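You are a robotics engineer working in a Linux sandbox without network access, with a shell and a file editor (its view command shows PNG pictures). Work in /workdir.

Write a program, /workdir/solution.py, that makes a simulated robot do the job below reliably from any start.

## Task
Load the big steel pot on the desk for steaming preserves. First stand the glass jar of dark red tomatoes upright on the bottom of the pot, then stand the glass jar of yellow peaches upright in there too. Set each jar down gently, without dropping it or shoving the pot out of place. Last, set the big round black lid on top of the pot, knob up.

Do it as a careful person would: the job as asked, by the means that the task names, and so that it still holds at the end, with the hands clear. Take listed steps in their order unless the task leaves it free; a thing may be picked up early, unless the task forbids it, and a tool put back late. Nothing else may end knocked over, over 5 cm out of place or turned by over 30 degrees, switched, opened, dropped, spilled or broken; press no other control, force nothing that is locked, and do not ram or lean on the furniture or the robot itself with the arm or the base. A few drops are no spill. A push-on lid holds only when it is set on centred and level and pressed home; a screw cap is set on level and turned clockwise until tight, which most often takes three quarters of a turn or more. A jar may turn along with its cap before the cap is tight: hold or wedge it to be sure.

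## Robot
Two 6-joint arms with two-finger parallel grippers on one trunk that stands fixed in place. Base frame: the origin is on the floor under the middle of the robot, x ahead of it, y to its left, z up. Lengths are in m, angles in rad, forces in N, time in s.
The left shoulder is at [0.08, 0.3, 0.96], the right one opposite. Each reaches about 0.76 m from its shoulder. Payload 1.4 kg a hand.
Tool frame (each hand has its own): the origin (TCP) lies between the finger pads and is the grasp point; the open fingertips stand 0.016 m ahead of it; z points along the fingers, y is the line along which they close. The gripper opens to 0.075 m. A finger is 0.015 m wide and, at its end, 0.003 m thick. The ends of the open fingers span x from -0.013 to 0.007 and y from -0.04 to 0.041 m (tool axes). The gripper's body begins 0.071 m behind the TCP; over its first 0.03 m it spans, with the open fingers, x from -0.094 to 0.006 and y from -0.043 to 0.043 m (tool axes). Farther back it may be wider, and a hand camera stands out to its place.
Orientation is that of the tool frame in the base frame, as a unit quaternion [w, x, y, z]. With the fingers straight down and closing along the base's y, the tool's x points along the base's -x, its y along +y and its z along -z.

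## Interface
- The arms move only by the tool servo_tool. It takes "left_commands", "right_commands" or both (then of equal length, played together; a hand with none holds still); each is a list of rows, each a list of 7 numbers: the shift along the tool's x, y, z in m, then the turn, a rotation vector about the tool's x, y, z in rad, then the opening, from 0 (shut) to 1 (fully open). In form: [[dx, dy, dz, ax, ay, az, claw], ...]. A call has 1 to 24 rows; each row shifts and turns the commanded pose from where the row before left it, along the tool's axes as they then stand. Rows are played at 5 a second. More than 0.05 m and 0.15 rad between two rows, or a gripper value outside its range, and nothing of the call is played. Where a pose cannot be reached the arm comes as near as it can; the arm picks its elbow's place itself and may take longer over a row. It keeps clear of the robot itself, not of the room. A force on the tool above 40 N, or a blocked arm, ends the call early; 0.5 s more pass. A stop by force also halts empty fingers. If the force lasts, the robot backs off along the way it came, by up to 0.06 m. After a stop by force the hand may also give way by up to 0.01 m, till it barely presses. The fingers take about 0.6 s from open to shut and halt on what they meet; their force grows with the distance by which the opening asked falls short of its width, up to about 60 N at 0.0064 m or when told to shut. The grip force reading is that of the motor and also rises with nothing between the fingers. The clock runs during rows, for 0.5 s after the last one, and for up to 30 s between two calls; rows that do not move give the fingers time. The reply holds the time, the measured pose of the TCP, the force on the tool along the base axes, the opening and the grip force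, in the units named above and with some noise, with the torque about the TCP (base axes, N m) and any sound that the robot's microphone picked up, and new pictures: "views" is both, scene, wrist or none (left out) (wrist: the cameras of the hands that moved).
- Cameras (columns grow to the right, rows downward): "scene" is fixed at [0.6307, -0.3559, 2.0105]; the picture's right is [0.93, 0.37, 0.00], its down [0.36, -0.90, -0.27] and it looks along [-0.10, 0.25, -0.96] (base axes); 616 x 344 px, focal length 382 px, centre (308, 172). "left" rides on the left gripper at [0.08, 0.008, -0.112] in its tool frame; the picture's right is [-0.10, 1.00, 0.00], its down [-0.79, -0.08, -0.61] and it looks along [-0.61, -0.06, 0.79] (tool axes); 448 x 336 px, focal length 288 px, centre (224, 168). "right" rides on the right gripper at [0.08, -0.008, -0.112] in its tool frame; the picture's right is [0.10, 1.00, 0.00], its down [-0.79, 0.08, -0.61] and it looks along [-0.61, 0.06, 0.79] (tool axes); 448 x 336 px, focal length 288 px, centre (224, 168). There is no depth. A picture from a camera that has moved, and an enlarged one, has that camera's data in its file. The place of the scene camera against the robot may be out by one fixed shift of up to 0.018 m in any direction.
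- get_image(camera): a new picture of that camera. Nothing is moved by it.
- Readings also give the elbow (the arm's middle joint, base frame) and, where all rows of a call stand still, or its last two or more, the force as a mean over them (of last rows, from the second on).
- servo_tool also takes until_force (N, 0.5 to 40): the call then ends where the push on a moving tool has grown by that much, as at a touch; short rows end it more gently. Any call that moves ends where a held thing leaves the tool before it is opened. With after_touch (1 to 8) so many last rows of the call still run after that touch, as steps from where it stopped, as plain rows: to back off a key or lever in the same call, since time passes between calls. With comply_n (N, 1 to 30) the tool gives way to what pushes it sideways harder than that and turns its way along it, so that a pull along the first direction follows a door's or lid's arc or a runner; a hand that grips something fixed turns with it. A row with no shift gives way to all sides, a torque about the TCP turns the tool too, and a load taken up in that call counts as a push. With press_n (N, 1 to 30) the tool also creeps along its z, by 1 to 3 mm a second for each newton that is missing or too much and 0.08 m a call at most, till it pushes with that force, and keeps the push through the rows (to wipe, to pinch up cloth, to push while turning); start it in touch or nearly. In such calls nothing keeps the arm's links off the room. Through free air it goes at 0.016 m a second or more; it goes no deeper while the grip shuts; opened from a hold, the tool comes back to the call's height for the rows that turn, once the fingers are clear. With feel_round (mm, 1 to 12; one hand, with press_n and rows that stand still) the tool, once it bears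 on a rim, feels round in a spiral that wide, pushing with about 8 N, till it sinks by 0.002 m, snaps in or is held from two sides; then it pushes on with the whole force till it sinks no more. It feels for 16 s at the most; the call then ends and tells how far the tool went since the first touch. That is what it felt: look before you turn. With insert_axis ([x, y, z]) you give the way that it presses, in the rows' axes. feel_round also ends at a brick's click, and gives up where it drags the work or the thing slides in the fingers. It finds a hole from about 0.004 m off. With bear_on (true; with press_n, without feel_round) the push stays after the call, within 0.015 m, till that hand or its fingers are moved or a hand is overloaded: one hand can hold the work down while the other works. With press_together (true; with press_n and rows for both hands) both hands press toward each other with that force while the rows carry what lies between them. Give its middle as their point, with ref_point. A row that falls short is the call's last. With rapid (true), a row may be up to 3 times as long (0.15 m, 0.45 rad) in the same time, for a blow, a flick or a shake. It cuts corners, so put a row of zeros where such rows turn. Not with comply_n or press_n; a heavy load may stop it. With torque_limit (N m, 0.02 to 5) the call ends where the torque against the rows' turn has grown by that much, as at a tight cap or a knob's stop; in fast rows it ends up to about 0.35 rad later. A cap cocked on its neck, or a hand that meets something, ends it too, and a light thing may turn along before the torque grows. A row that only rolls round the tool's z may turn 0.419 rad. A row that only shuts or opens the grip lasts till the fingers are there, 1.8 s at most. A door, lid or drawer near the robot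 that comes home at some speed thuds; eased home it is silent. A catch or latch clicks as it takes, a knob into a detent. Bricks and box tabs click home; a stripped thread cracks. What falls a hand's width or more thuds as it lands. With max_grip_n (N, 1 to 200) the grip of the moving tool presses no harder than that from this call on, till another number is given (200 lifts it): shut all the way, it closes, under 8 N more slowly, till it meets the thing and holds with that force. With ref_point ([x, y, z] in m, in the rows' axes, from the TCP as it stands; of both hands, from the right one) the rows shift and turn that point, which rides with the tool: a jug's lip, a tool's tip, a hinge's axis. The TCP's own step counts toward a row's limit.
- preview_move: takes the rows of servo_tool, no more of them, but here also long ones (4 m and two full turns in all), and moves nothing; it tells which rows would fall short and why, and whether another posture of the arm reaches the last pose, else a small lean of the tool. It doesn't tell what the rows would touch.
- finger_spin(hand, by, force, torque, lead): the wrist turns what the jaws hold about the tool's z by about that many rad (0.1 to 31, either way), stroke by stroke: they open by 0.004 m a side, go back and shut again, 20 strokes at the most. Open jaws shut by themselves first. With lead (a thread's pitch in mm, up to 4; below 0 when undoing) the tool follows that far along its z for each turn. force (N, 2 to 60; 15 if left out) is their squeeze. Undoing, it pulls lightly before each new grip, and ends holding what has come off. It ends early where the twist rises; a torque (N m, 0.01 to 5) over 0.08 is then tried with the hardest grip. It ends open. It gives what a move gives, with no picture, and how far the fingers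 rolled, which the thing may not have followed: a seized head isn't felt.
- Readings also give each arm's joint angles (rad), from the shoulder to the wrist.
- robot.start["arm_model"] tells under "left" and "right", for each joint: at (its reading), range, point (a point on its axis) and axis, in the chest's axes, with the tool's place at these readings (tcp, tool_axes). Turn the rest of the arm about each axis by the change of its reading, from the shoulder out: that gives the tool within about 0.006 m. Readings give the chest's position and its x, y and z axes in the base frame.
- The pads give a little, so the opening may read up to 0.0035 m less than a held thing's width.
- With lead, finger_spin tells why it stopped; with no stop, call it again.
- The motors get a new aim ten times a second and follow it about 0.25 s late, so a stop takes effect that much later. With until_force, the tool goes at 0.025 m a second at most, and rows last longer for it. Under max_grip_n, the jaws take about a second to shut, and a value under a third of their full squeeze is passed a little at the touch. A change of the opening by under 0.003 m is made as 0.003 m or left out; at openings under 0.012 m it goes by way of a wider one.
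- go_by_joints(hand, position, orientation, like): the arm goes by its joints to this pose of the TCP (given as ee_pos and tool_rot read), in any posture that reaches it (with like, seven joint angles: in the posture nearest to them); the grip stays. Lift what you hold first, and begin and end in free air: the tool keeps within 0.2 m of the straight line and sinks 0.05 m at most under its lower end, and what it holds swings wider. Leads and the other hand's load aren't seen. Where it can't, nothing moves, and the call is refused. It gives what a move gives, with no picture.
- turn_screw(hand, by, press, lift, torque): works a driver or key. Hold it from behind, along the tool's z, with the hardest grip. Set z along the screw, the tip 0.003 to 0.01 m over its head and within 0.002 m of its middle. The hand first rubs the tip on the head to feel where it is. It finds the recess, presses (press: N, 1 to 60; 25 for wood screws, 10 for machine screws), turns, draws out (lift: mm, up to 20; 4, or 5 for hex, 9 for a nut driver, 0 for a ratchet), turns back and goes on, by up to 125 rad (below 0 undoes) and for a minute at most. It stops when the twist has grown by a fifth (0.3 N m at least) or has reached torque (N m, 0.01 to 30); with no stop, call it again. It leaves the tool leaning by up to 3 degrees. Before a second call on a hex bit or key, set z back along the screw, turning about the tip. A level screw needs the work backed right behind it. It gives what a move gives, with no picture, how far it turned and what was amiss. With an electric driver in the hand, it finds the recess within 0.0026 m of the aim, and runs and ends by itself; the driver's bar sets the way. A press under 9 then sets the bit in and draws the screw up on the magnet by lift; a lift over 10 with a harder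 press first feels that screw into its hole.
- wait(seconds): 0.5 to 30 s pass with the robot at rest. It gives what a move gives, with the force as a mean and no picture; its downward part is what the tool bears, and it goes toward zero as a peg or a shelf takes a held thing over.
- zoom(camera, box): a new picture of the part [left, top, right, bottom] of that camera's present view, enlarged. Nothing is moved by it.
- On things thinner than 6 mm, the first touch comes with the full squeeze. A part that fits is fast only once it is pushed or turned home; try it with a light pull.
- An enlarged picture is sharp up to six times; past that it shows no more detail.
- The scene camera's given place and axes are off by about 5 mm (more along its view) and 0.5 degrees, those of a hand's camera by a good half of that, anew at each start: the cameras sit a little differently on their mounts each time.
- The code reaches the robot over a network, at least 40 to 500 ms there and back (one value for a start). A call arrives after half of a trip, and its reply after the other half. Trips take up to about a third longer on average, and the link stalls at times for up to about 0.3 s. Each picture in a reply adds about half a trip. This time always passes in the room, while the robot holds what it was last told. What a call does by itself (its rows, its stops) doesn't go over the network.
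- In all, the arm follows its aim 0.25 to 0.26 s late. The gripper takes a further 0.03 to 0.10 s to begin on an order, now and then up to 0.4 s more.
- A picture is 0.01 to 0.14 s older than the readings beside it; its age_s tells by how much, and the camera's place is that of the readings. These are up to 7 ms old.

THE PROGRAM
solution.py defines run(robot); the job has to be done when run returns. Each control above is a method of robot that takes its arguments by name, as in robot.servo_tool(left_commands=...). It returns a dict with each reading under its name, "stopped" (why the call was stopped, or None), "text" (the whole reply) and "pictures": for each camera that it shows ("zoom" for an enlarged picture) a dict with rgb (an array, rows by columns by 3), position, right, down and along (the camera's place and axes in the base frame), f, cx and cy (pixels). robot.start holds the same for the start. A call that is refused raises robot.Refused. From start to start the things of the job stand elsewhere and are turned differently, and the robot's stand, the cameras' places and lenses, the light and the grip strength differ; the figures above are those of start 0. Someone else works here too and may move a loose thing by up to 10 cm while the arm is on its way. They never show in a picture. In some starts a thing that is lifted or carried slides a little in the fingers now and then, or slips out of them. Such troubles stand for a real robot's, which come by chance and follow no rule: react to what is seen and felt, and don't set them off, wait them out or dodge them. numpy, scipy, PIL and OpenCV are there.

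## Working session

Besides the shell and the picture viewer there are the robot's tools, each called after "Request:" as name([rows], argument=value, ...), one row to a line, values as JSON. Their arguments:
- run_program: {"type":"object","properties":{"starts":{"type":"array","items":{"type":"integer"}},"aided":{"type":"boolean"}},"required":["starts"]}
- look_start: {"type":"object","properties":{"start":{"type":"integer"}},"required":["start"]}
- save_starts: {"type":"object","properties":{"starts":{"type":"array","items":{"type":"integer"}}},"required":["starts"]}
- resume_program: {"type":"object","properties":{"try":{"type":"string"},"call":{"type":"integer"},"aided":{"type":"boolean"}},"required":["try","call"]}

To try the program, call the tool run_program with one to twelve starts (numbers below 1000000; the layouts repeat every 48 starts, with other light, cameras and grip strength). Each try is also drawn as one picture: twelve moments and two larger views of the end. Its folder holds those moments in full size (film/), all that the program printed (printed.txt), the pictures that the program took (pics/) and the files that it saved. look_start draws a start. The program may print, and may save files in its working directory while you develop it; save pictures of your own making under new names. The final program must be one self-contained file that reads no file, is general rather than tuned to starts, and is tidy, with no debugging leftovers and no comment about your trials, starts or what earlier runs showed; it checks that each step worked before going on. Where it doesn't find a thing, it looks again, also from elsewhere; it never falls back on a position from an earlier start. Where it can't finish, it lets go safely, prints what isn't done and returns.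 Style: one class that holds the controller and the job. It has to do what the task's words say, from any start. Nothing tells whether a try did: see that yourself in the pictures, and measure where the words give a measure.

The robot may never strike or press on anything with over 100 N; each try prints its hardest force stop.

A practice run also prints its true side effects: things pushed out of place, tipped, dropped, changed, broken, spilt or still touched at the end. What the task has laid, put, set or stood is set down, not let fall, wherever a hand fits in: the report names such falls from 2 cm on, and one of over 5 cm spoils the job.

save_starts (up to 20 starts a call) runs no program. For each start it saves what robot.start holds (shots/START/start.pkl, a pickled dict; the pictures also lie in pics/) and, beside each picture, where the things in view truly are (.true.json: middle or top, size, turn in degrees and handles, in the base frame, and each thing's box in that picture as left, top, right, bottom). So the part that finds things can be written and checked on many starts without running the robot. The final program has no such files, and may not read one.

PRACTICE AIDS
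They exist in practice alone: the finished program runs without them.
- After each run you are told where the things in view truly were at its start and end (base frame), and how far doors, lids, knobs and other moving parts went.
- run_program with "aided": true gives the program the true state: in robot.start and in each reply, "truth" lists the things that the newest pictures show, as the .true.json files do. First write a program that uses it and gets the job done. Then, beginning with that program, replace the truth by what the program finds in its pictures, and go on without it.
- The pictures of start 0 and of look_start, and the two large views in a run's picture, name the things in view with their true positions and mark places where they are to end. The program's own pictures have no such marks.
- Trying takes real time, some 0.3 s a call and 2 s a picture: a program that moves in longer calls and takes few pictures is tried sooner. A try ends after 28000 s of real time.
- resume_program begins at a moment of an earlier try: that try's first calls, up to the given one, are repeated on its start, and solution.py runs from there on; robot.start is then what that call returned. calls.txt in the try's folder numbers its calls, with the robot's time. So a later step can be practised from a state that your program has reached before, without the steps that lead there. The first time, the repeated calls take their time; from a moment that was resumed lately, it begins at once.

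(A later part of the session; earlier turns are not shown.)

View /tmp/m.png

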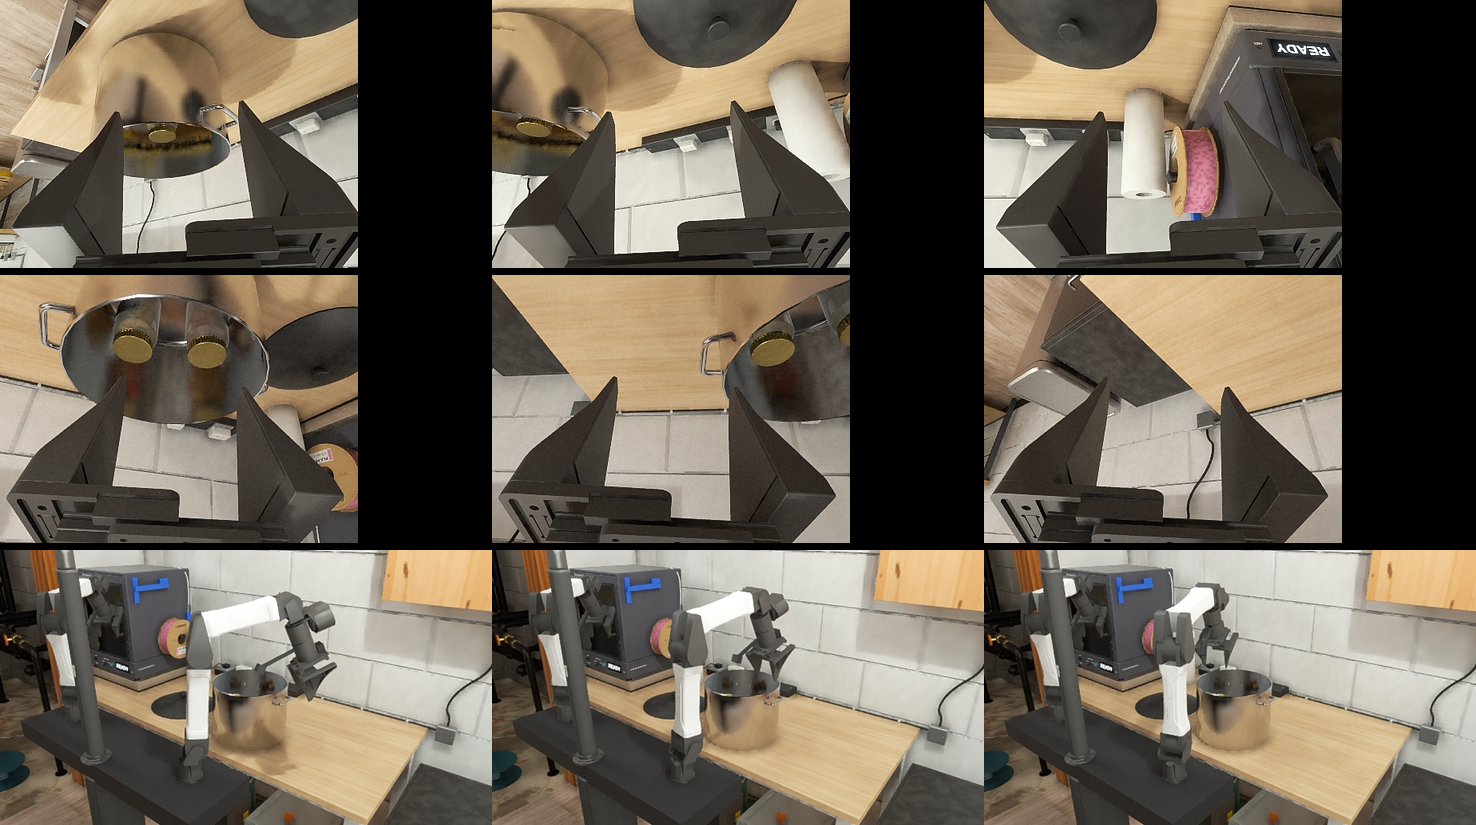

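```bash
cd /workdir && wc -l main.py dev.py && sed -n 1,300p main.py
```

```text
  880 main.py
   59 dev.py
  939 total
"""Stand a jar of tomatoes and a jar of peaches in a stock pot, then put the lid on.

The scene camera gives the layout, the hand cameras guide each grasp, and things
are set down by feel. A pose is [x, y, z, heading, tilt]: the grasp point, the
compass direction of the fingers and their angle from straight down.
"""
from types import SimpleNamespace

import cv2
import numpy as np
from scipy.optimize import differential_evolution
from scipy.spatial.transform import Rotation

UP = np.array([0.0, 0.0, 1.0])

# The arms: joints are swivel, shoulder, elbow, wrist pitch, wrist yaw and roll.
BASE = {"left": np.array([0.06, 0.3, 0.96]), "right": np.array([0.06, -0.3, 0.96])}
SHOULDER, UPPER_ARM, FOREARM, WRIST, HAND, GRASP_OFFSET = 0.02, 0.26404, 0.25225, 0.074, 0.1663, 0.044
ELBOW_OFFSET = 0.2402
STRETCH = 0.512
WRIST_LIMITS = np.array([1.38, 1.5, 2.0])
STIFFNESS = np.array([80.0, 80.0, 80.0, 10.0, 10.0, 10.0])
FRICTION = np.array([0.003, 0.011, 0.012, 0.010, 0.004, 0.004])
PARK_BEARING = {"left": 0.5, "right": -1.0}
SWEEP_BEARINGS = {"left": (0.2, -0.3, -0.7), "right": (-0.7, -0.2, 0.3)}

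# The left hand in its tool frame: spheres (x, y, z, radius) round it, and the edge of an open finger.
HAND_SPHERES = np.array(
    [(0.087, 0.009, -0.121, 0.02)]
    + [(x, 0.009, -0.123, 0.011) for x in (0.0, 0.02, 0.04, 0.06)]
    + [(-0.044, 0.0, z, 0.031) for z in (-0.1, -0.135, -0.17)]
    + [(x, y, -0.064, 0.011) for x in (0.0, -0.05, -0.095) for y in (-0.057, 0.057)]
    + [(0.0, y, z, 0.008) for z in (-0.03, 0.008) for y in (-0.04, 0.04)])
FINGER_EDGE = np.array([(0.0048, 0.0445, -0.0066), (0.0048, 0.0395, 0.0144), (0.0048, 0.0375, 0.0144),
                        (-0.0052, 0.0375, 0.0144), (-0.0207, 0.0375, -0.0016)])

# Weights on the logarithms of red, green and blue. Their edges do not depend on the colour cast.
LIGHT = np.array([1.0, 1.0, 1.0]) / 3
WARM = np.array([1.0, 0.0, -1.0])
GOLD = np.array([-0.5, 1.0, -0.5])

# The things. Each is known by its grasp point (the pot: the middle of its rim), which is
# `height` over its foot. `parts` are its convex pieces, each a number of outline points and
# circles (height, radius). `colour` makes it brighter than its surroundings by `contrast` or more.
DESK = 0.755
POT = SimpleNamespace(
    height=0.22, radius=0.146, floor=0.004, handle_reach=0.173, handle_height=-0.035,
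    parts=[(96, [(0.0, 0.146)])], colour=-WARM - 0.2 * LIGHT, contrast=0.09, least_score=0.33)
JAR = SimpleNamespace(
    height=0.125, radius=0.041, top=0.005, width=0.069, weight=7.5, tilt=1.02, most_tilt=1.5,
    parts=[(64, [(0.005, 0.034), (0.004, 0.035), (-0.0115, 0.035)])], colour=GOLD, contrast=0.04, least_score=0.36)
LID = SimpleNamespace(
    height=0.059, radius=0.151, top=-0.024, width=0.038, weight=4.5, tilt=1.02, most_tilt=1.02,
    parts=[(40, [(0.006, 0.0165), (0.004, 0.0193), (-0.005, 0.0195), (-0.0105, 0.0085)]),
           (24, [(-0.0105, 0.0083), (-0.024, 0.0094)]),
           (120, [(-0.024 - 0.032 * (r / 0.151) ** 2, r) for r in np.linspace(0.01, 0.151, 12)] + [(-0.059, 0.151)])],
    colour=-LIGHT - 0.5 * WARM, contrast=0.12, least_score=0.35)
FINGERS = SimpleNamespace(colour=-LIGHT, contrast=0.2)
RIM = DESK + POT.height
TRAVEL = RIM + 0.12
LOOK_TILT = 0.79
LID_TOLERANCE = 0.009
LANDING_SLIDE = 0.004


# ---------------------------------------------------------------- geometry

def level(bearing):
    """Horizontal unit vectors in these compass directions."""
    return np.stack([np.cos(bearing), np.sin(bearing), np.zeros_like(bearing)], -1)


def bearing_of(vector):
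    return np.arctan2(vector[..., 1], vector[..., 0])


def apart(a, b):
    """Horizontal distance."""
    return np.hypot(a[..., 0] - b[..., 0], a[..., 1] - b[..., 1])


def grid(centre, reach, step, axes=np.eye(3)):
    counts = np.round(np.divide(reach, step))
    steps = np.stack(np.meshgrid(*[np.arange(-n, n + 1) for n in counts], indexing="ij"), -1)
    return centre + (steps.reshape(-1, 3) * step) @ axes


def pose_at(point, heading, tilt):
    return np.stack(np.broadcast_arrays(point[..., 0], point[..., 1], point[..., 2], heading, tilt), -1)


def offset(pose, back=0.0, up=0.0, height=None, tilt=None):
    """The pose drawn back against its heading and raised, or put at another height or tilt."""
    moved = pose.copy()
    moved[..., :3] += up * UP - back * level(pose[..., 3])
    moved[..., 2] = moved[..., 2] if height is None else height
    moved[..., 4] = moved[..., 4] if tilt is None else tilt
    return moved


def between(hand, start, end, shares):
    """Poses on the way from start to end, which curves round the arm's swivel axis."""
    ends = [np.concatenate([np.stack([apart(pose, BASE[hand]), bearing_of(pose[..., :3] - BASE[hand])], -1),
                            pose[..., 2:]], -1)[..., None, :] for pose in (start, end)]
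    polar = ends[0] + (ends[1] - ends[0]) * np.asarray(shares)[:, None]
    flat = BASE[hand] + polar[..., :1] * level(polar[..., 1])
    return np.concatenate([flat[..., :2], polar[..., 2:]], -1)


def tool_axes(pose):
    ahead, tilt = level(pose[..., 3]), pose[..., 4:]
    z = ahead * np.sin(tilt) - UP * np.cos(tilt)
    x = -ahead * np.cos(tilt) - UP * np.sin(tilt)
    return np.stack([x, np.cross(z, x), z], -1)


def inverse(hand, point, axes, stretch=STRETCH):
    """Joint angles for a tool frame, drawn in towards the robot if it is out of reach."""
    x, y, z = axes[..., 0], axes[..., 1], axes[..., 2]
    wrist = point - HAND * z - GRASP_OFFSET * x - BASE[hand]
    swivel = bearing_of(wrist)
    ahead = level(swivel)
    pitch = np.arctan2((z * ahead).sum(-1), z[..., 2]) % (2 * np.pi)
    rise = wrist[..., 2] - WRIST * np.cos(pitch)
    run = (wrist * ahead).sum(-1) - SHOULDER - WRIST * np.sin(pitch)
    run = np.minimum(run, np.sqrt(np.maximum(stretch ** 2 - rise ** 2, 0)))
    cosine = (run ** 2 + rise ** 2 - UPPER_ARM ** 2 - FOREARM ** 2) / (2 * UPPER_ARM * FOREARM)
    bend = np.arccos(np.clip(cosine, -1, 1))
    shoulder = np.arctan2(run, rise) - np.arctan2(FOREARM * np.sin(bend), UPPER_ARM + FOREARM * np.cos(bend))
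    yaw = np.arcsin(np.clip((z * np.cross(UP, ahead)).sum(-1), -1, 1))
    under = ahead * np.cos(pitch)[..., None] - UP * np.sin(pitch)[..., None]
    roll = np.arctan2(-(y * under).sum(-1), (x * under).sum(-1))
    elbow = bend + ELBOW_OFFSET
    return np.stack([swivel, shoulder, elbow, pitch - shoulder - elbow, yaw, roll], -1)


def forward(hand, joints):
    """The tool frame, spheres round the forearm and wrist, and each joint's lever for a hanging load."""
    ahead = level(joints[..., 0])
    side = np.cross(UP, ahead)
    angles = np.cumsum(joints[..., 1:4], -1)[..., None] - [[0], [ELBOW_OFFSET], [0]]
    upper, fore, link = np.moveaxis(ahead[..., None, :] * np.sin(angles) + UP * np.cos(angles), -2, 0)
    under = np.cross(side, link)
    shoulder = BASE[hand] + SHOULDER * ahead
    elbow = shoulder + UPPER_ARM * upper
    wrist = elbow + FOREARM * fore
    knuckle = wrist + WRIST * link
    z = link * np.cos(joints[..., 4:5]) + side * np.sin(joints[..., 4:5])
    x = under * np.cos(joints[..., 5:]) + np.cross(z, under) * np.sin(joints[..., 5:])
    point = knuckle + HAND * z + GRASP_OFFSET * x
    hinges = [(UP, shoulder), (side, shoulder), (side, elbow), (side, wrist), (-under, knuckle), (z, knuckle)]
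    return SimpleNamespace(
        point=point, axes=np.stack([x, np.cross(z, x), z], -1),
        spheres=np.stack([knuckle - 0.055 * under, knuckle - 0.037 * link]
                         + [wrist - back * fore for back in (0, 0.05, 0.1, 0.15)], -2),
        levers=np.stack([np.cross(axis, point - pivot)[..., 2] for axis, pivot in hinges], -1))


def posture(hand, pose):
    return inverse(hand, pose[..., :3], tool_axes(pose))


def reached(hand, pose):
    """The pose that the arm takes for this one: the same unless it is out of reach."""
    return pose_at(forward(hand, posture(hand, pose)).point, pose[..., 3], pose[..., 4])


def clearance(hand, waypoints, solids, load=None):
    """Least distance of arm and load from the solids, for each of a batch of routes.

    A solid is an upright tube: (middle, inner radius, outer radius, bottom, top).
    """
    poses = np.concatenate([between(hand, a, b, np.linspace(0, 1, 7)) for a, b in zip(waypoints, waypoints[1:])], -2)
    joints = posture(hand, poses)
    arm = forward(hand, joints)
    mirror = [1, np.sign(BASE[hand][1]), 1]
    in_hand = arm.point[..., None, :] + HAND_SPHERES[:, :3] * mirror @ np.swapaxes(arm.axes, -1, -2)
    bodies = [(in_hand, 0.0, 0.0, 0.0, HAND_SPHERES[:, 3]), (arm.spheres, 0.0, 0.0, 0.0, 0.042)]
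    if load:
        bodies.append((arm.point[..., None, :], load.radius, load.height, load.top, 0.0))
    least = 0.03 + 0.3 * (WRIST_LIMITS - np.abs(joints[..., 3:])).min((-1, -2))
    for middle, inner, outer, bottom, top in solids:
        for centres, radius, below, above, rounding in bodies:
            out = apart(centres, middle[..., None, None, :])
            across = np.maximum(out - outer, inner - out) - radius
            upright = np.maximum(centres[..., 2] - below - top, bottom - centres[..., 2] - above)
            gap = np.hypot(np.maximum(across, 0), np.maximum(upright, 0)) + np.minimum(np.maximum(across, upright), 0)
            least = np.minimum(least, (gap - rounding).min((-1, -2)))
    return least


# ---------------------------------------------------------------- vision

def project(cam, points):
    rays = points - cam["position"]
    scale = cam["f"] / np.maximum(rays @ cam["along"], 1e-3)
    return np.stack([cam["cx"] - 0.5 + scale * (rays @ cam["right"]),
                     cam["cy"] - 0.5 + scale * (rays @ cam["down"])], -1)


def channel(cam, colour):
    return np.log(cv2.GaussianBlur(cam["rgb"].astype(np.float32), (0, 0), 0.7) + 12) @ np.float32(colour)


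def sample(image, pixels):
    """The image's values at these pixels; NaN outside it."""
    rows = pixels.reshape(len(pixels), -1, 2).astype(np.float32)
    values = cv2.remap(image, rows, None, cv2.INTER_LINEAR, borderValue=(np.nan,) * 4)
    return values.reshape(pixels.shape[:-1] + image.shape[2:])


def spread_along(cam, centre, line, count):
    """Points and tangents along a line round the centre, shared fairly between its width and height."""
    pixels = project(cam, centre + line)
    arc = np.r_[0, np.cumsum(np.linalg.norm(np.diff(pixels, axis=0) / (np.ptp(pixels, axis=0) + 1), axis=1))]
    marks = (np.arange(count) + 0.5) * arc[-1] / count
    points, ahead, behind = (np.stack([np.interp(marks + step, arc, column) for column in line.T], 1)
                             for step in (0, 0.01, -0.01))
    return np.stack([points, ahead - behind])


def outline(cam, parts, centre, lean=np.eye(3)):
    """Points and tangents of a round thing's silhouette, relative to its centre."""
    ring = level(np.linspace(0, 2 * np.pi, 72, endpoint=False))
    hulls, pieces = [], []
    for count, circles in parts:
        cloud = np.concatenate([radius * ring + height * UP for height, radius in circles]) @ lean.T
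        pixels = project(cam, centre + cloud).astype(np.float32)
        order = cv2.convexHull(pixels, returnPoints=False).ravel()
        piece = spread_along(cam, centre, cloud[np.r_[order, order[0]]], count)
        shown = [all(cv2.pointPolygonTest(hull, pixel, True) < -1 for hull in hulls)
                 for pixel in project(cam, centre + piece[0]).tolist()]
        pieces.append(piece[:, shown])
        hulls.append(pixels[order])
    return np.concatenate(pieces, 1)


def pixels_and_normals(cam, points, tangents):
    pixels = project(cam, points)
    along = project(cam, points + tangents) - pixels
    return pixels, along[..., ::-1] * [1, -1] / (np.linalg.norm(along, axis=-1, keepdims=True) + 1e-9)


def edge_scores(cam, image, contrast, shape, centres, blur):
    """How well the outline, put at each centre, follows edges that are bright on the inside."""
    smooth = cv2.GaussianBlur(image, (0, 0), blur)
    slope = np.stack([cv2.Sobel(smooth, -1, 1, 0), cv2.Sobel(smooth, -1, 0, 1)], -1) * (-2.5 * blur / 8)
    field = slope / (np.linalg.norm(slope, axis=-1, keepdims=True) + 1.5 * contrast)
    scores = []
    for batch in np.array_split(centres, len(centres) // 3000 + 1):
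        pixels, normals = pixels_and_normals(cam, batch[:, None] + shape[0], shape[1])
        scores.append(np.nan_to_num(sample(field, pixels) * normals).sum(-1).mean(-1))
    return np.concatenate(scores)


def fit(cam, image, contrast, model, guess, across, along, lean=1e-4):
    """Find an outline within `across` and `along` the line of sight from the guess.

    Returns its centre and the share of the outline that lies on edges.
    """
    distance = np.linalg.norm(guess - cam["position"])
    ray = (guess - cam["position"]) / distance
    side = np.cross(cam["down"], ray) / np.linalg.norm(np.cross(cam["down"], ray))
    axes, reach = np.array([side, np.cross(ray, side), ray]), np.array([across, across, along])
    centres = grid(guess, reach, np.array([2.5, 2.5, 7.5]) * distance / cam["f"], axes)
    start = np.r_[centres[edge_scores(cam, image, contrast, model(guess), centres, 2.0).argmax()], 0, 0, 0]
    prior = np.diag(1 / np.r_[1, 1, 1, lean, lean, 1e-4] ** 2)
    prior[:3, :3] = axes.T @ np.diag(16 / reach ** 2) @ axes
    state = start
    for width in (6, 4, 3, 2, 2):
        points, tangents = model(state[:3], Rotation.from_rotvec(state[3:]).as_matrix())
        pixels, normals = pixels_and_normals(cam, state[:3] + points, tangents)
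        steps = np.arange(-width - 1.5, width + 1.6, 0.25)
        profiles = sample(image, pixels[:, None] + steps[:, None] * normals[:, None])
        seen = np.isfinite(profiles).all(1)
        drops = np.nan_to_num(profiles[:, :-12] - profiles[:, 12:])
        sharpness = np.nan_to_num(profiles[:, 3:-9] - profiles[:, 9:-3]) + 0.3 * drops
        best = np.argmax(sharpness * (1 - 0.3 * (steps[6:-6] / width) ** 2), 1)
        gaps, strength = steps[6 + best], np.maximum(drops[np.arange(len(best)), best], 0) * seen
        trust = strength ** 2 / (strength ** 2 + contrast ** 2)
        motions = list(np.eye(3)) + [np.cross(axis, points) for axis in np.eye(3)]
        jacobian = np.stack([((project(cam, state[:3] + points + 1e-4 * motion) - pixels) * normals).sum(1) / 1e-4
                             for motion in motions], 1)
        change = np.zeros(6)
        for _ in range(6):
            misses = gaps - jacobian @ change
            weighted = jacobian.T * trust / (1 + (misses / (0.35 * width)) ** 2) ** 2
            change = np.linalg.solve(weighted @ jacobian + prior, weighted @ gaps + prior @ (start - state))
        state = state + change
    return state[:3], (trust * (np.abs(misses) < 1.2)).sum() / max(seen.sum(), 0.4 * len(seen))


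# ---------------------------------------------------------------- the robot at work

class PotLoader:
    """Moves the arms, finds the things and does the job. A step that fails raises RuntimeError.

    Places of things are kept as the scene camera gives them; `shift` turns them into
    the places at which the arms read them, and is measured anew at each grasp.
    """
```

```bash
cd /workdir && sed -n 300,620p main.py
```

```text
    """

    def __init__(self, robot):
        self.robot = robot
        self.reading = robot.start
        self.aim = {hand: self.pose(hand) for hand in BASE}
        self.command = {hand: self.joints(hand) for hand in BASE}
        self.opening = {hand: 1.0 for hand in BASE}
        self.shift = np.zeros(3)
        self.mount = {hand: (0.5, np.zeros(3)) for hand in BASE}
        self.way_out = {hand: [] for hand in BASE}
        self.held = None
        self.pot = None
        self.handles = []
        self.lid = None
        self.jars = []
        self.loaded = []
        self.lifted = None

    # ------------------------------------------------------------ the job

    def run(self):
        steps = [("the jar of tomatoes is not in the pot", lambda: self.load_jar("tomatoes")),
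                 ("the jar of peaches is not in the pot", lambda: self.load_jar("peaches")),
                 ("the lid is not on the pot", self.cover_pot)]
        while steps and self.persist(steps[0][1]):
            steps.pop(0)
        if steps:
            self.persist(self.clear_hands)
        print("Not done: " + "; ".join(text for text, _ in steps) + "." if steps else "Done.")

    def persist(self, step, tries=6):
        """Do a step with both hands free and parked, starting afresh whenever it fails."""
        for _ in range(tries):
            try:
                self.clear_hands()
                step()
                return True
            except (RuntimeError, self.robot.Refused) as trouble:
                print(f"Trouble: {trouble}.")
        return False

    def clear_hands(self):
        if self.held:
            self.put_back()
        for hand in BASE:
            self.park(hand)

    def load_jar(self, contents):
        hand = "right"
        self.look_for("the pot", self.see_pot)
        if self.lifted == contents and self.see_new_jar_in_pot(self.picture("scene")):
            return
        self.take(hand, self.find_jar(hand, contents))
        self.lifted = contents
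        self.set_down(hand, self.carry_over_pot(hand))
        self.move(hand, offset(self.aim[hand], up=0.035), pace=0.012)
        self.park(hand)
        self.look_for(f"the jar of {contents} upright in the pot", self.see_new_jar_in_pot)

    def find_jar(self, hand, contents):
        """Bring the hand before the jar with these contents, and return what it sees there."""
        others = []
        while True:
            self.look_for(f"the jar of {contents}", lambda cam: self.see_jars(cam, others))
            jar = min((jar for jar in self.jars if all(apart(jar, other) > 0.04 for other in others)),
                      key=lambda jar: apart(jar, BASE[hand]))
            target = self.approach(hand, JAR, jar)
            if self.contents(target) == contents:
                return target
            others.append(jar)
            self.park(hand)

    def carry_over_pot(self, hand):
        """Carry the jar to a free spot over the pot's bottom. Returns the pose in which it will stand."""
        for _ in range(4):
            self.pot_moved()
            spot = self.plan_spot(hand)
            self.move(hand, offset(spot, height=self.aim[hand][2]), pace=0.022)
            if not self.pot_moved():
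                return spot
        raise RuntimeError("the pot does not stay in its place")

    def cover_pot(self):
        for _ in range(5):
            self.look_for("the lid", self.see_lid)
            if self.lid_on_pot():
                self.pot_moved(self.lid)
                if apart(self.lid, self.pot) < LID_TOLERANCE:
                    return
            else:
                self.look_for("the pot", self.see_pot)
            hand, stopover = self.plan_lid()
            self.take(hand, self.approach(hand, LID, self.lid), high=stopover is None and not self.lid_on_pot())
            if stopover is None:
                self.set_lid_on_pot(hand)
            else:
                spot = self.lid_pose(hand, stopover)
                self.move(hand, offset(spot, up=0.04), pace=0.02)
                self.set_down(hand, spot)
            self.leave(hand, self.aim[hand])
            self.park(hand)
        raise RuntimeError("the lid does not come to lie in the middle of the pot")

    def set_lid_on_pot(self, hand):
        """Set the held lid on the rim, as near to the pot's middle as this arm reaches."""
        if not self.lid_on_pot():
            self.pot_moved()
        for _ in range(4):
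            middle = self.pot + LID.height * UP
            spot = self.lid_pose(hand, middle)
            if apart(spot, middle + self.shift) > 0.115:
                raise RuntimeError("the pot is out of this arm's reach")
            self.move(hand, offset(spot, up=0.035), pace=0.022)
            seen = self.closer_look(LID, self.pose(hand)[:3] - self.shift - 0.006 * UP)
            if seen is None:
                break
            error = (self.pose(hand)[:3] - self.shift - seen) * [1, 1, 0]
            self.shift += error
            if not self.pot_moved(seen) and np.linalg.norm(error) < 0.003:
                break
        self.set_down(hand, offset(self.lid_pose(hand, self.pot + LID.height * UP), back=LANDING_SLIDE))

    def lid_on_pot(self):
        return self.lid is not None and self.lid[2] > RIM

    # ------------------------------------------------------------ planning

    def solids(self, without=None):
        """The things as upright tubes, as the arms read them."""
        bar = RIM + POT.handle_height
        things = [(self.pot, POT.radius - 0.004, POT.radius, DESK, RIM)]
        things += [(self.pot + (POT.handle_reach - 0.015) * level(bearing + part), -1, 0.022, bar - 0.01, bar + 0.01)
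                   for bearing in self.handles for part in (-0.2, 0, 0.2)]
        jars = self.jars + [self.pot + place for place in self.loaded]
        things += [(jar, -1, JAR.radius - 0.004, DESK, jar[2] + JAR.top) for jar in jars]
        if self.lid is not None:
            things.append((self.lid, -1, LID.radius, self.lid[2] - LID.height, self.lid[2] + LID.top))
        return [(middle + self.shift, inner, outer, bottom + self.shift[2], top + self.shift[2])
                for middle, inner, outer, bottom, top in things if middle is not without]

    def way_in(self, grasp):
        """Poses from the travel height down to a grasp: over, far look and near look."""
        far = offset(grasp, back=0.08, up=0.05, tilt=np.maximum(LOOK_TILT, grasp[..., 4] - 0.35))
        return [offset(far, height=np.maximum(far[..., 2], TRAVEL)), far, offset(grasp, back=0.032, up=0.01)]

    def plan_grasp(self, hand, thing, place):
        """The grasp pose with most room for the hand. Returns it with that room, or -1 if out of reach."""
        point = place + self.shift
        turns, tilts = (values.ravel() for values in
                        np.meshgrid(np.linspace(-1.3, 1.3, 53), np.arange(thing.tilt, thing.most_tilt + 0.01, 0.08)))
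        grasps = pose_at(point, bearing_of(point - BASE[hand]) + turns, tilts)
        room = clearance(hand, self.way_in(grasps) + [grasps], self.solids(without=place))
        beyond = offset(grasps, back=-0.008)
        room[apart(reached(hand, beyond), beyond) > 0.001] = -1
        best = np.argmax(np.minimum(room, 0.04) - 0.012 * np.abs(turns) - 0.04 * tilts)
        return grasps[best], room[best]

    def plan_lift(self, hand, thing, grasp, place, height):
        """Poses that lift a thing to this height, drifting away from whatever it might brush."""
        drifts = grid(np.zeros(3), [0.05, 0.05, 0], 0.0125)
        aside = offset(pose_at(grasp[:3] + drifts, grasp[3], grasp[4]), up=0.04)
        route = [np.broadcast_to(offset(grasp, up=0.02), aside.shape), aside, offset(aside, height=height)]
        room = clearance(hand, route[1:], self.solids(without=place), thing)
        best = np.argmax(np.minimum(room, 0.035) - 0.2 * np.linalg.norm(drifts, axis=1))
        return [poses[best] for poses in route]

    def plan_spot(self, hand):
        """Where and how to stand the held jar in the pot, so that it and the next one have most room."""
        middle = self.pot + self.shift
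        bearing = bearing_of(middle - BASE[hand])

        def spots_of(out, aside, turn, tilt):
            points = middle + np.outer(out, level(bearing)) + np.outer(aside, level(bearing + np.pi / 2))
            return pose_at(points + (POT.floor + JAR.height - POT.height) * UP, bearing + turn, tilt)

        def crowding(choices):
            solids, rooms = [solid for solid in self.solids() if apart(solid[0], middle) < 0.12], []
            for choice in choices.reshape(-1, 4, choices.shape[-1]):
                spots = spots_of(*choice)
                room = clearance(hand, [offset(spots, up=up) for up in (0.255, 0.19, 0.13, 0.065, 0)], solids, JAR)
                rooms.append(room - 3 * apart(reached(hand, spots), spots) - 0.01 * np.abs(choice[3] - JAR.tilt))
                solids.append((spots[:, :3], -1, JAR.radius - 0.002, DESK, spots[0, 2] + JAR.top))
            return -np.min(rooms, 0) - 0.1 * np.mean(rooms, 0)

        ranges = [(-0.03, 0.08), (0.02, 0.09), (0.0, 1.0), (0.95, 1.15),
                  (-0.03, 0.08), (-0.09, -0.01), (-1.0, 0.0), (0.95, 1.15)][4 * len(self.loaded):]
        best = differential_evolution(crowding, ranges, popsize=10, maxiter=80, tol=0.002, seed=0, polish=False,
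                                      vectorized=True, updating="deferred")
        if best.fun > 0:
            raise RuntimeError("there is no room for the hand in the pot")
        return spots_of(*best.x[:4, None])[0]

    def lid_pose(self, hand, place):
        """The pose that holds the knob at this place, or as near to it as the arm reaches."""
        point = place + self.shift
        return reached(hand, pose_at(point, bearing_of(point - BASE[hand]), LID.tilt))

    def plan_lid(self):
        """The hand to move the lid next, and a stopover on the desk if neither can take it to the pot.

        A hand that does not reach the pot's middle may leave the lid on the rim for the other.
        """
        middle = self.pot + LID.height * UP
        short = {hand: round(apart(self.lid_pose(hand, middle), middle + self.shift), 3) for hand in BASE}
        able = [hand for hand in BASE if self.plan_grasp(hand, LID, self.lid)[1] > 0.01]
        if not able:
            raise RuntimeError("neither hand can get at the lid")
        hand = min(able, key=short.get)
        other = min(BASE, key=short.get)
        if hand == other or short[hand] < 0.085 or self.lid_on_pot():
            return hand, None
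        way = (self.pot - self.lid) * [1, 1, 0]
        places = grid(self.lid + way / 4, [0.25, 0.25, 0], 0.01)
        nearest = self.lid + np.clip((places - self.lid) @ way / (way @ way), 0, 1)[:, None] * way
        places = places[(apart(places, nearest) < 0.1) & (apart(places, self.pot) > 0.36)]
        place = places[np.maximum(apart(places, BASE[other]), apart(places, BASE[hand])).argmin()]
        usable = all(apart(self.lid_pose(arm, place), place + self.shift) < 0.001 for arm in BASE)
        return hand, place if usable and apart(place, self.lid) > 0.02 else None

    # ------------------------------------------------------------ handling

    def approach(self, hand, thing, place):
        """Bring the hand before a thing and look at it. Returns the view and the grasp that it shows."""
        grasp, room = self.plan_grasp(hand, thing, place)
        if room < -0.01:
            raise RuntimeError("there is no free way to the thing")
        over, far, _ = self.way_in(grasp)
        self.move(hand, over)
        self.way_out[hand] = [over]
        self.move(hand, far)
        self.way_out[hand] = [far, over]
        cam = self.hand_view(hand)
        point, support = self.sight(cam, thing, grasp[:3], 0.04, 0.04)
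        if support < 0.42 or apart(point, grasp) > 0.045 or self.has_moved(thing, place):
            raise RuntimeError("the thing is not where it was seen")
        return SimpleNamespace(thing=thing, place=place, cam=cam, grasp=pose_at(point, *grasp[3:]))

    def take(self, hand, target, high=True):
        """Close in on the thing that the hand is looking at, grip it and lift it."""
        thing, grasp = target.thing, target.grasp
        for _ in range(3):
            near = self.way_in(grasp)[2]
            self.move(hand, near, pace=0.015)
            point, support = self.sight(self.hand_view(hand), thing, grasp[:3], 0.007, 0.0005)
            if support < 0.3:
                raise RuntimeError("the thing is no longer before the hand")
            grasp = pose_at(point, *grasp[3:])
            if abs((point - self.pose(hand)[:3]) @ level(grasp[3] + np.pi / 2)) < 0.002:
                break
        self.shift = point - target.place
        self.way_out[hand].insert(0, near)
        grasp = offset(grasp, back=0.002)
        self.move(hand, grasp, pace=0.008)
        if np.linalg.norm(self.pose(hand)[:3] - grasp[:3]) > 0.003:
            self.move(hand, grasp)
        self.grip(hand, 0.0)
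        if abs(self.reading[f"{hand}_gripper_width"] - thing.width) > 0.005:
            raise RuntimeError("the fingers did not close on the thing")
        top = RIM + self.shift[2] + thing.height + 0.04 if high else grasp[2] + 0.04
        route = self.plan_lift(hand, thing, grasp, target.place, top)
        self.held = SimpleNamespace(hand=hand, thing=thing, weight=0.0, grasp=grasp, route=route)
        self.jars = [jar for jar in self.jars if jar is not target.place]
        self.move(hand, offset(grasp, up=0.004), weight=thing.weight)
        self.move(hand, *route[:2], pace=0.012)
        self.weigh(hand)
        self.way_out[hand] = []
        self.move(hand, route[2], pace=0.022)

    def weigh(self, hand):
        """Correct the borne weight by how far the arm has sagged under it."""
        compliance = (forward(hand, self.joints(hand)).levers ** 2 / STIFFNESS).sum()
        self.move(hand, self.aim[hand], weight=self.held.weight - np.clip(self.lag(hand) / compliance, -2, 2))

    def set_down(self, hand, spot):
        """Lower the held thing until it touches, hand its weight over and open the fingers."""
        self.move(hand, offset(spot, up=0.035), pace=0.018)
        lag = max(self.lag(hand), 0)
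        for height in np.arange(0.028, -0.035, -0.007):
            self.move(hand, offset(spot, up=height), pace=0.005)
            if self.lag(hand) - lag > 0.008:
                break
        else:
            raise RuntimeError("nothing is felt under the held thing")
        self.move(hand, offset(self.pose(hand), up=-0.004), weight=0.0)
        self.move(hand, self.pose(hand))
        self.held = None
        self.grip(hand, 1.0)

    def put_back(self):
        """Return the held thing to where it was taken."""
        hand, grasp, route = self.held.hand, self.held.grasp, self.held.route
        if self.way_out[hand] == []:
            self.move(hand, offset(self.aim[hand], height=route[2][2]), route[2], route[1], pace=0.02)
        self.set_down(hand, grasp)
        self.leave(hand, self.aim[hand])

    def leave(self, hand, grasp):
        self.way_out[hand] = self.way_in(grasp)[::-1]

    def park(self, hand, bearing=None, tilt=0.6):
        """Open the empty hand, draw it clear of everything and hold it beside the robot."""
        bearing = PARK_BEARING[hand] if bearing is None else bearing
        rest = offset(pose_at(BASE[hand] + 0.32 * level(bearing), bearing, tilt), height=TRAVEL)
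        if self.opening[hand] < 1:
            self.grip(hand, 1.0)
        way_out, self.way_out[hand] = self.way_out[hand], []
        for pose in way_out:
            if pose[2] > self.aim[hand][2]:
                self.move(hand, pose, pace=0.02)
        if self.aim[hand][4] < 0.2:
            point = self.aim[hand][:3]
            raised = pose_at(point + 0.1 * UP, bearing_of(point - BASE[hand]), 0.0)
            self.move(hand, raised, offset(raised, height=TRAVEL, tilt=tilt))
        self.move(hand, offset(self.aim[hand], height=max(TRAVEL, self.aim[hand][2])), rest)

    # ------------------------------------------------------------ looking

    def picture(self, camera):
        return dict(self.robot.get_image(camera=camera)["pictures"][camera], fixed=camera == "scene")
```

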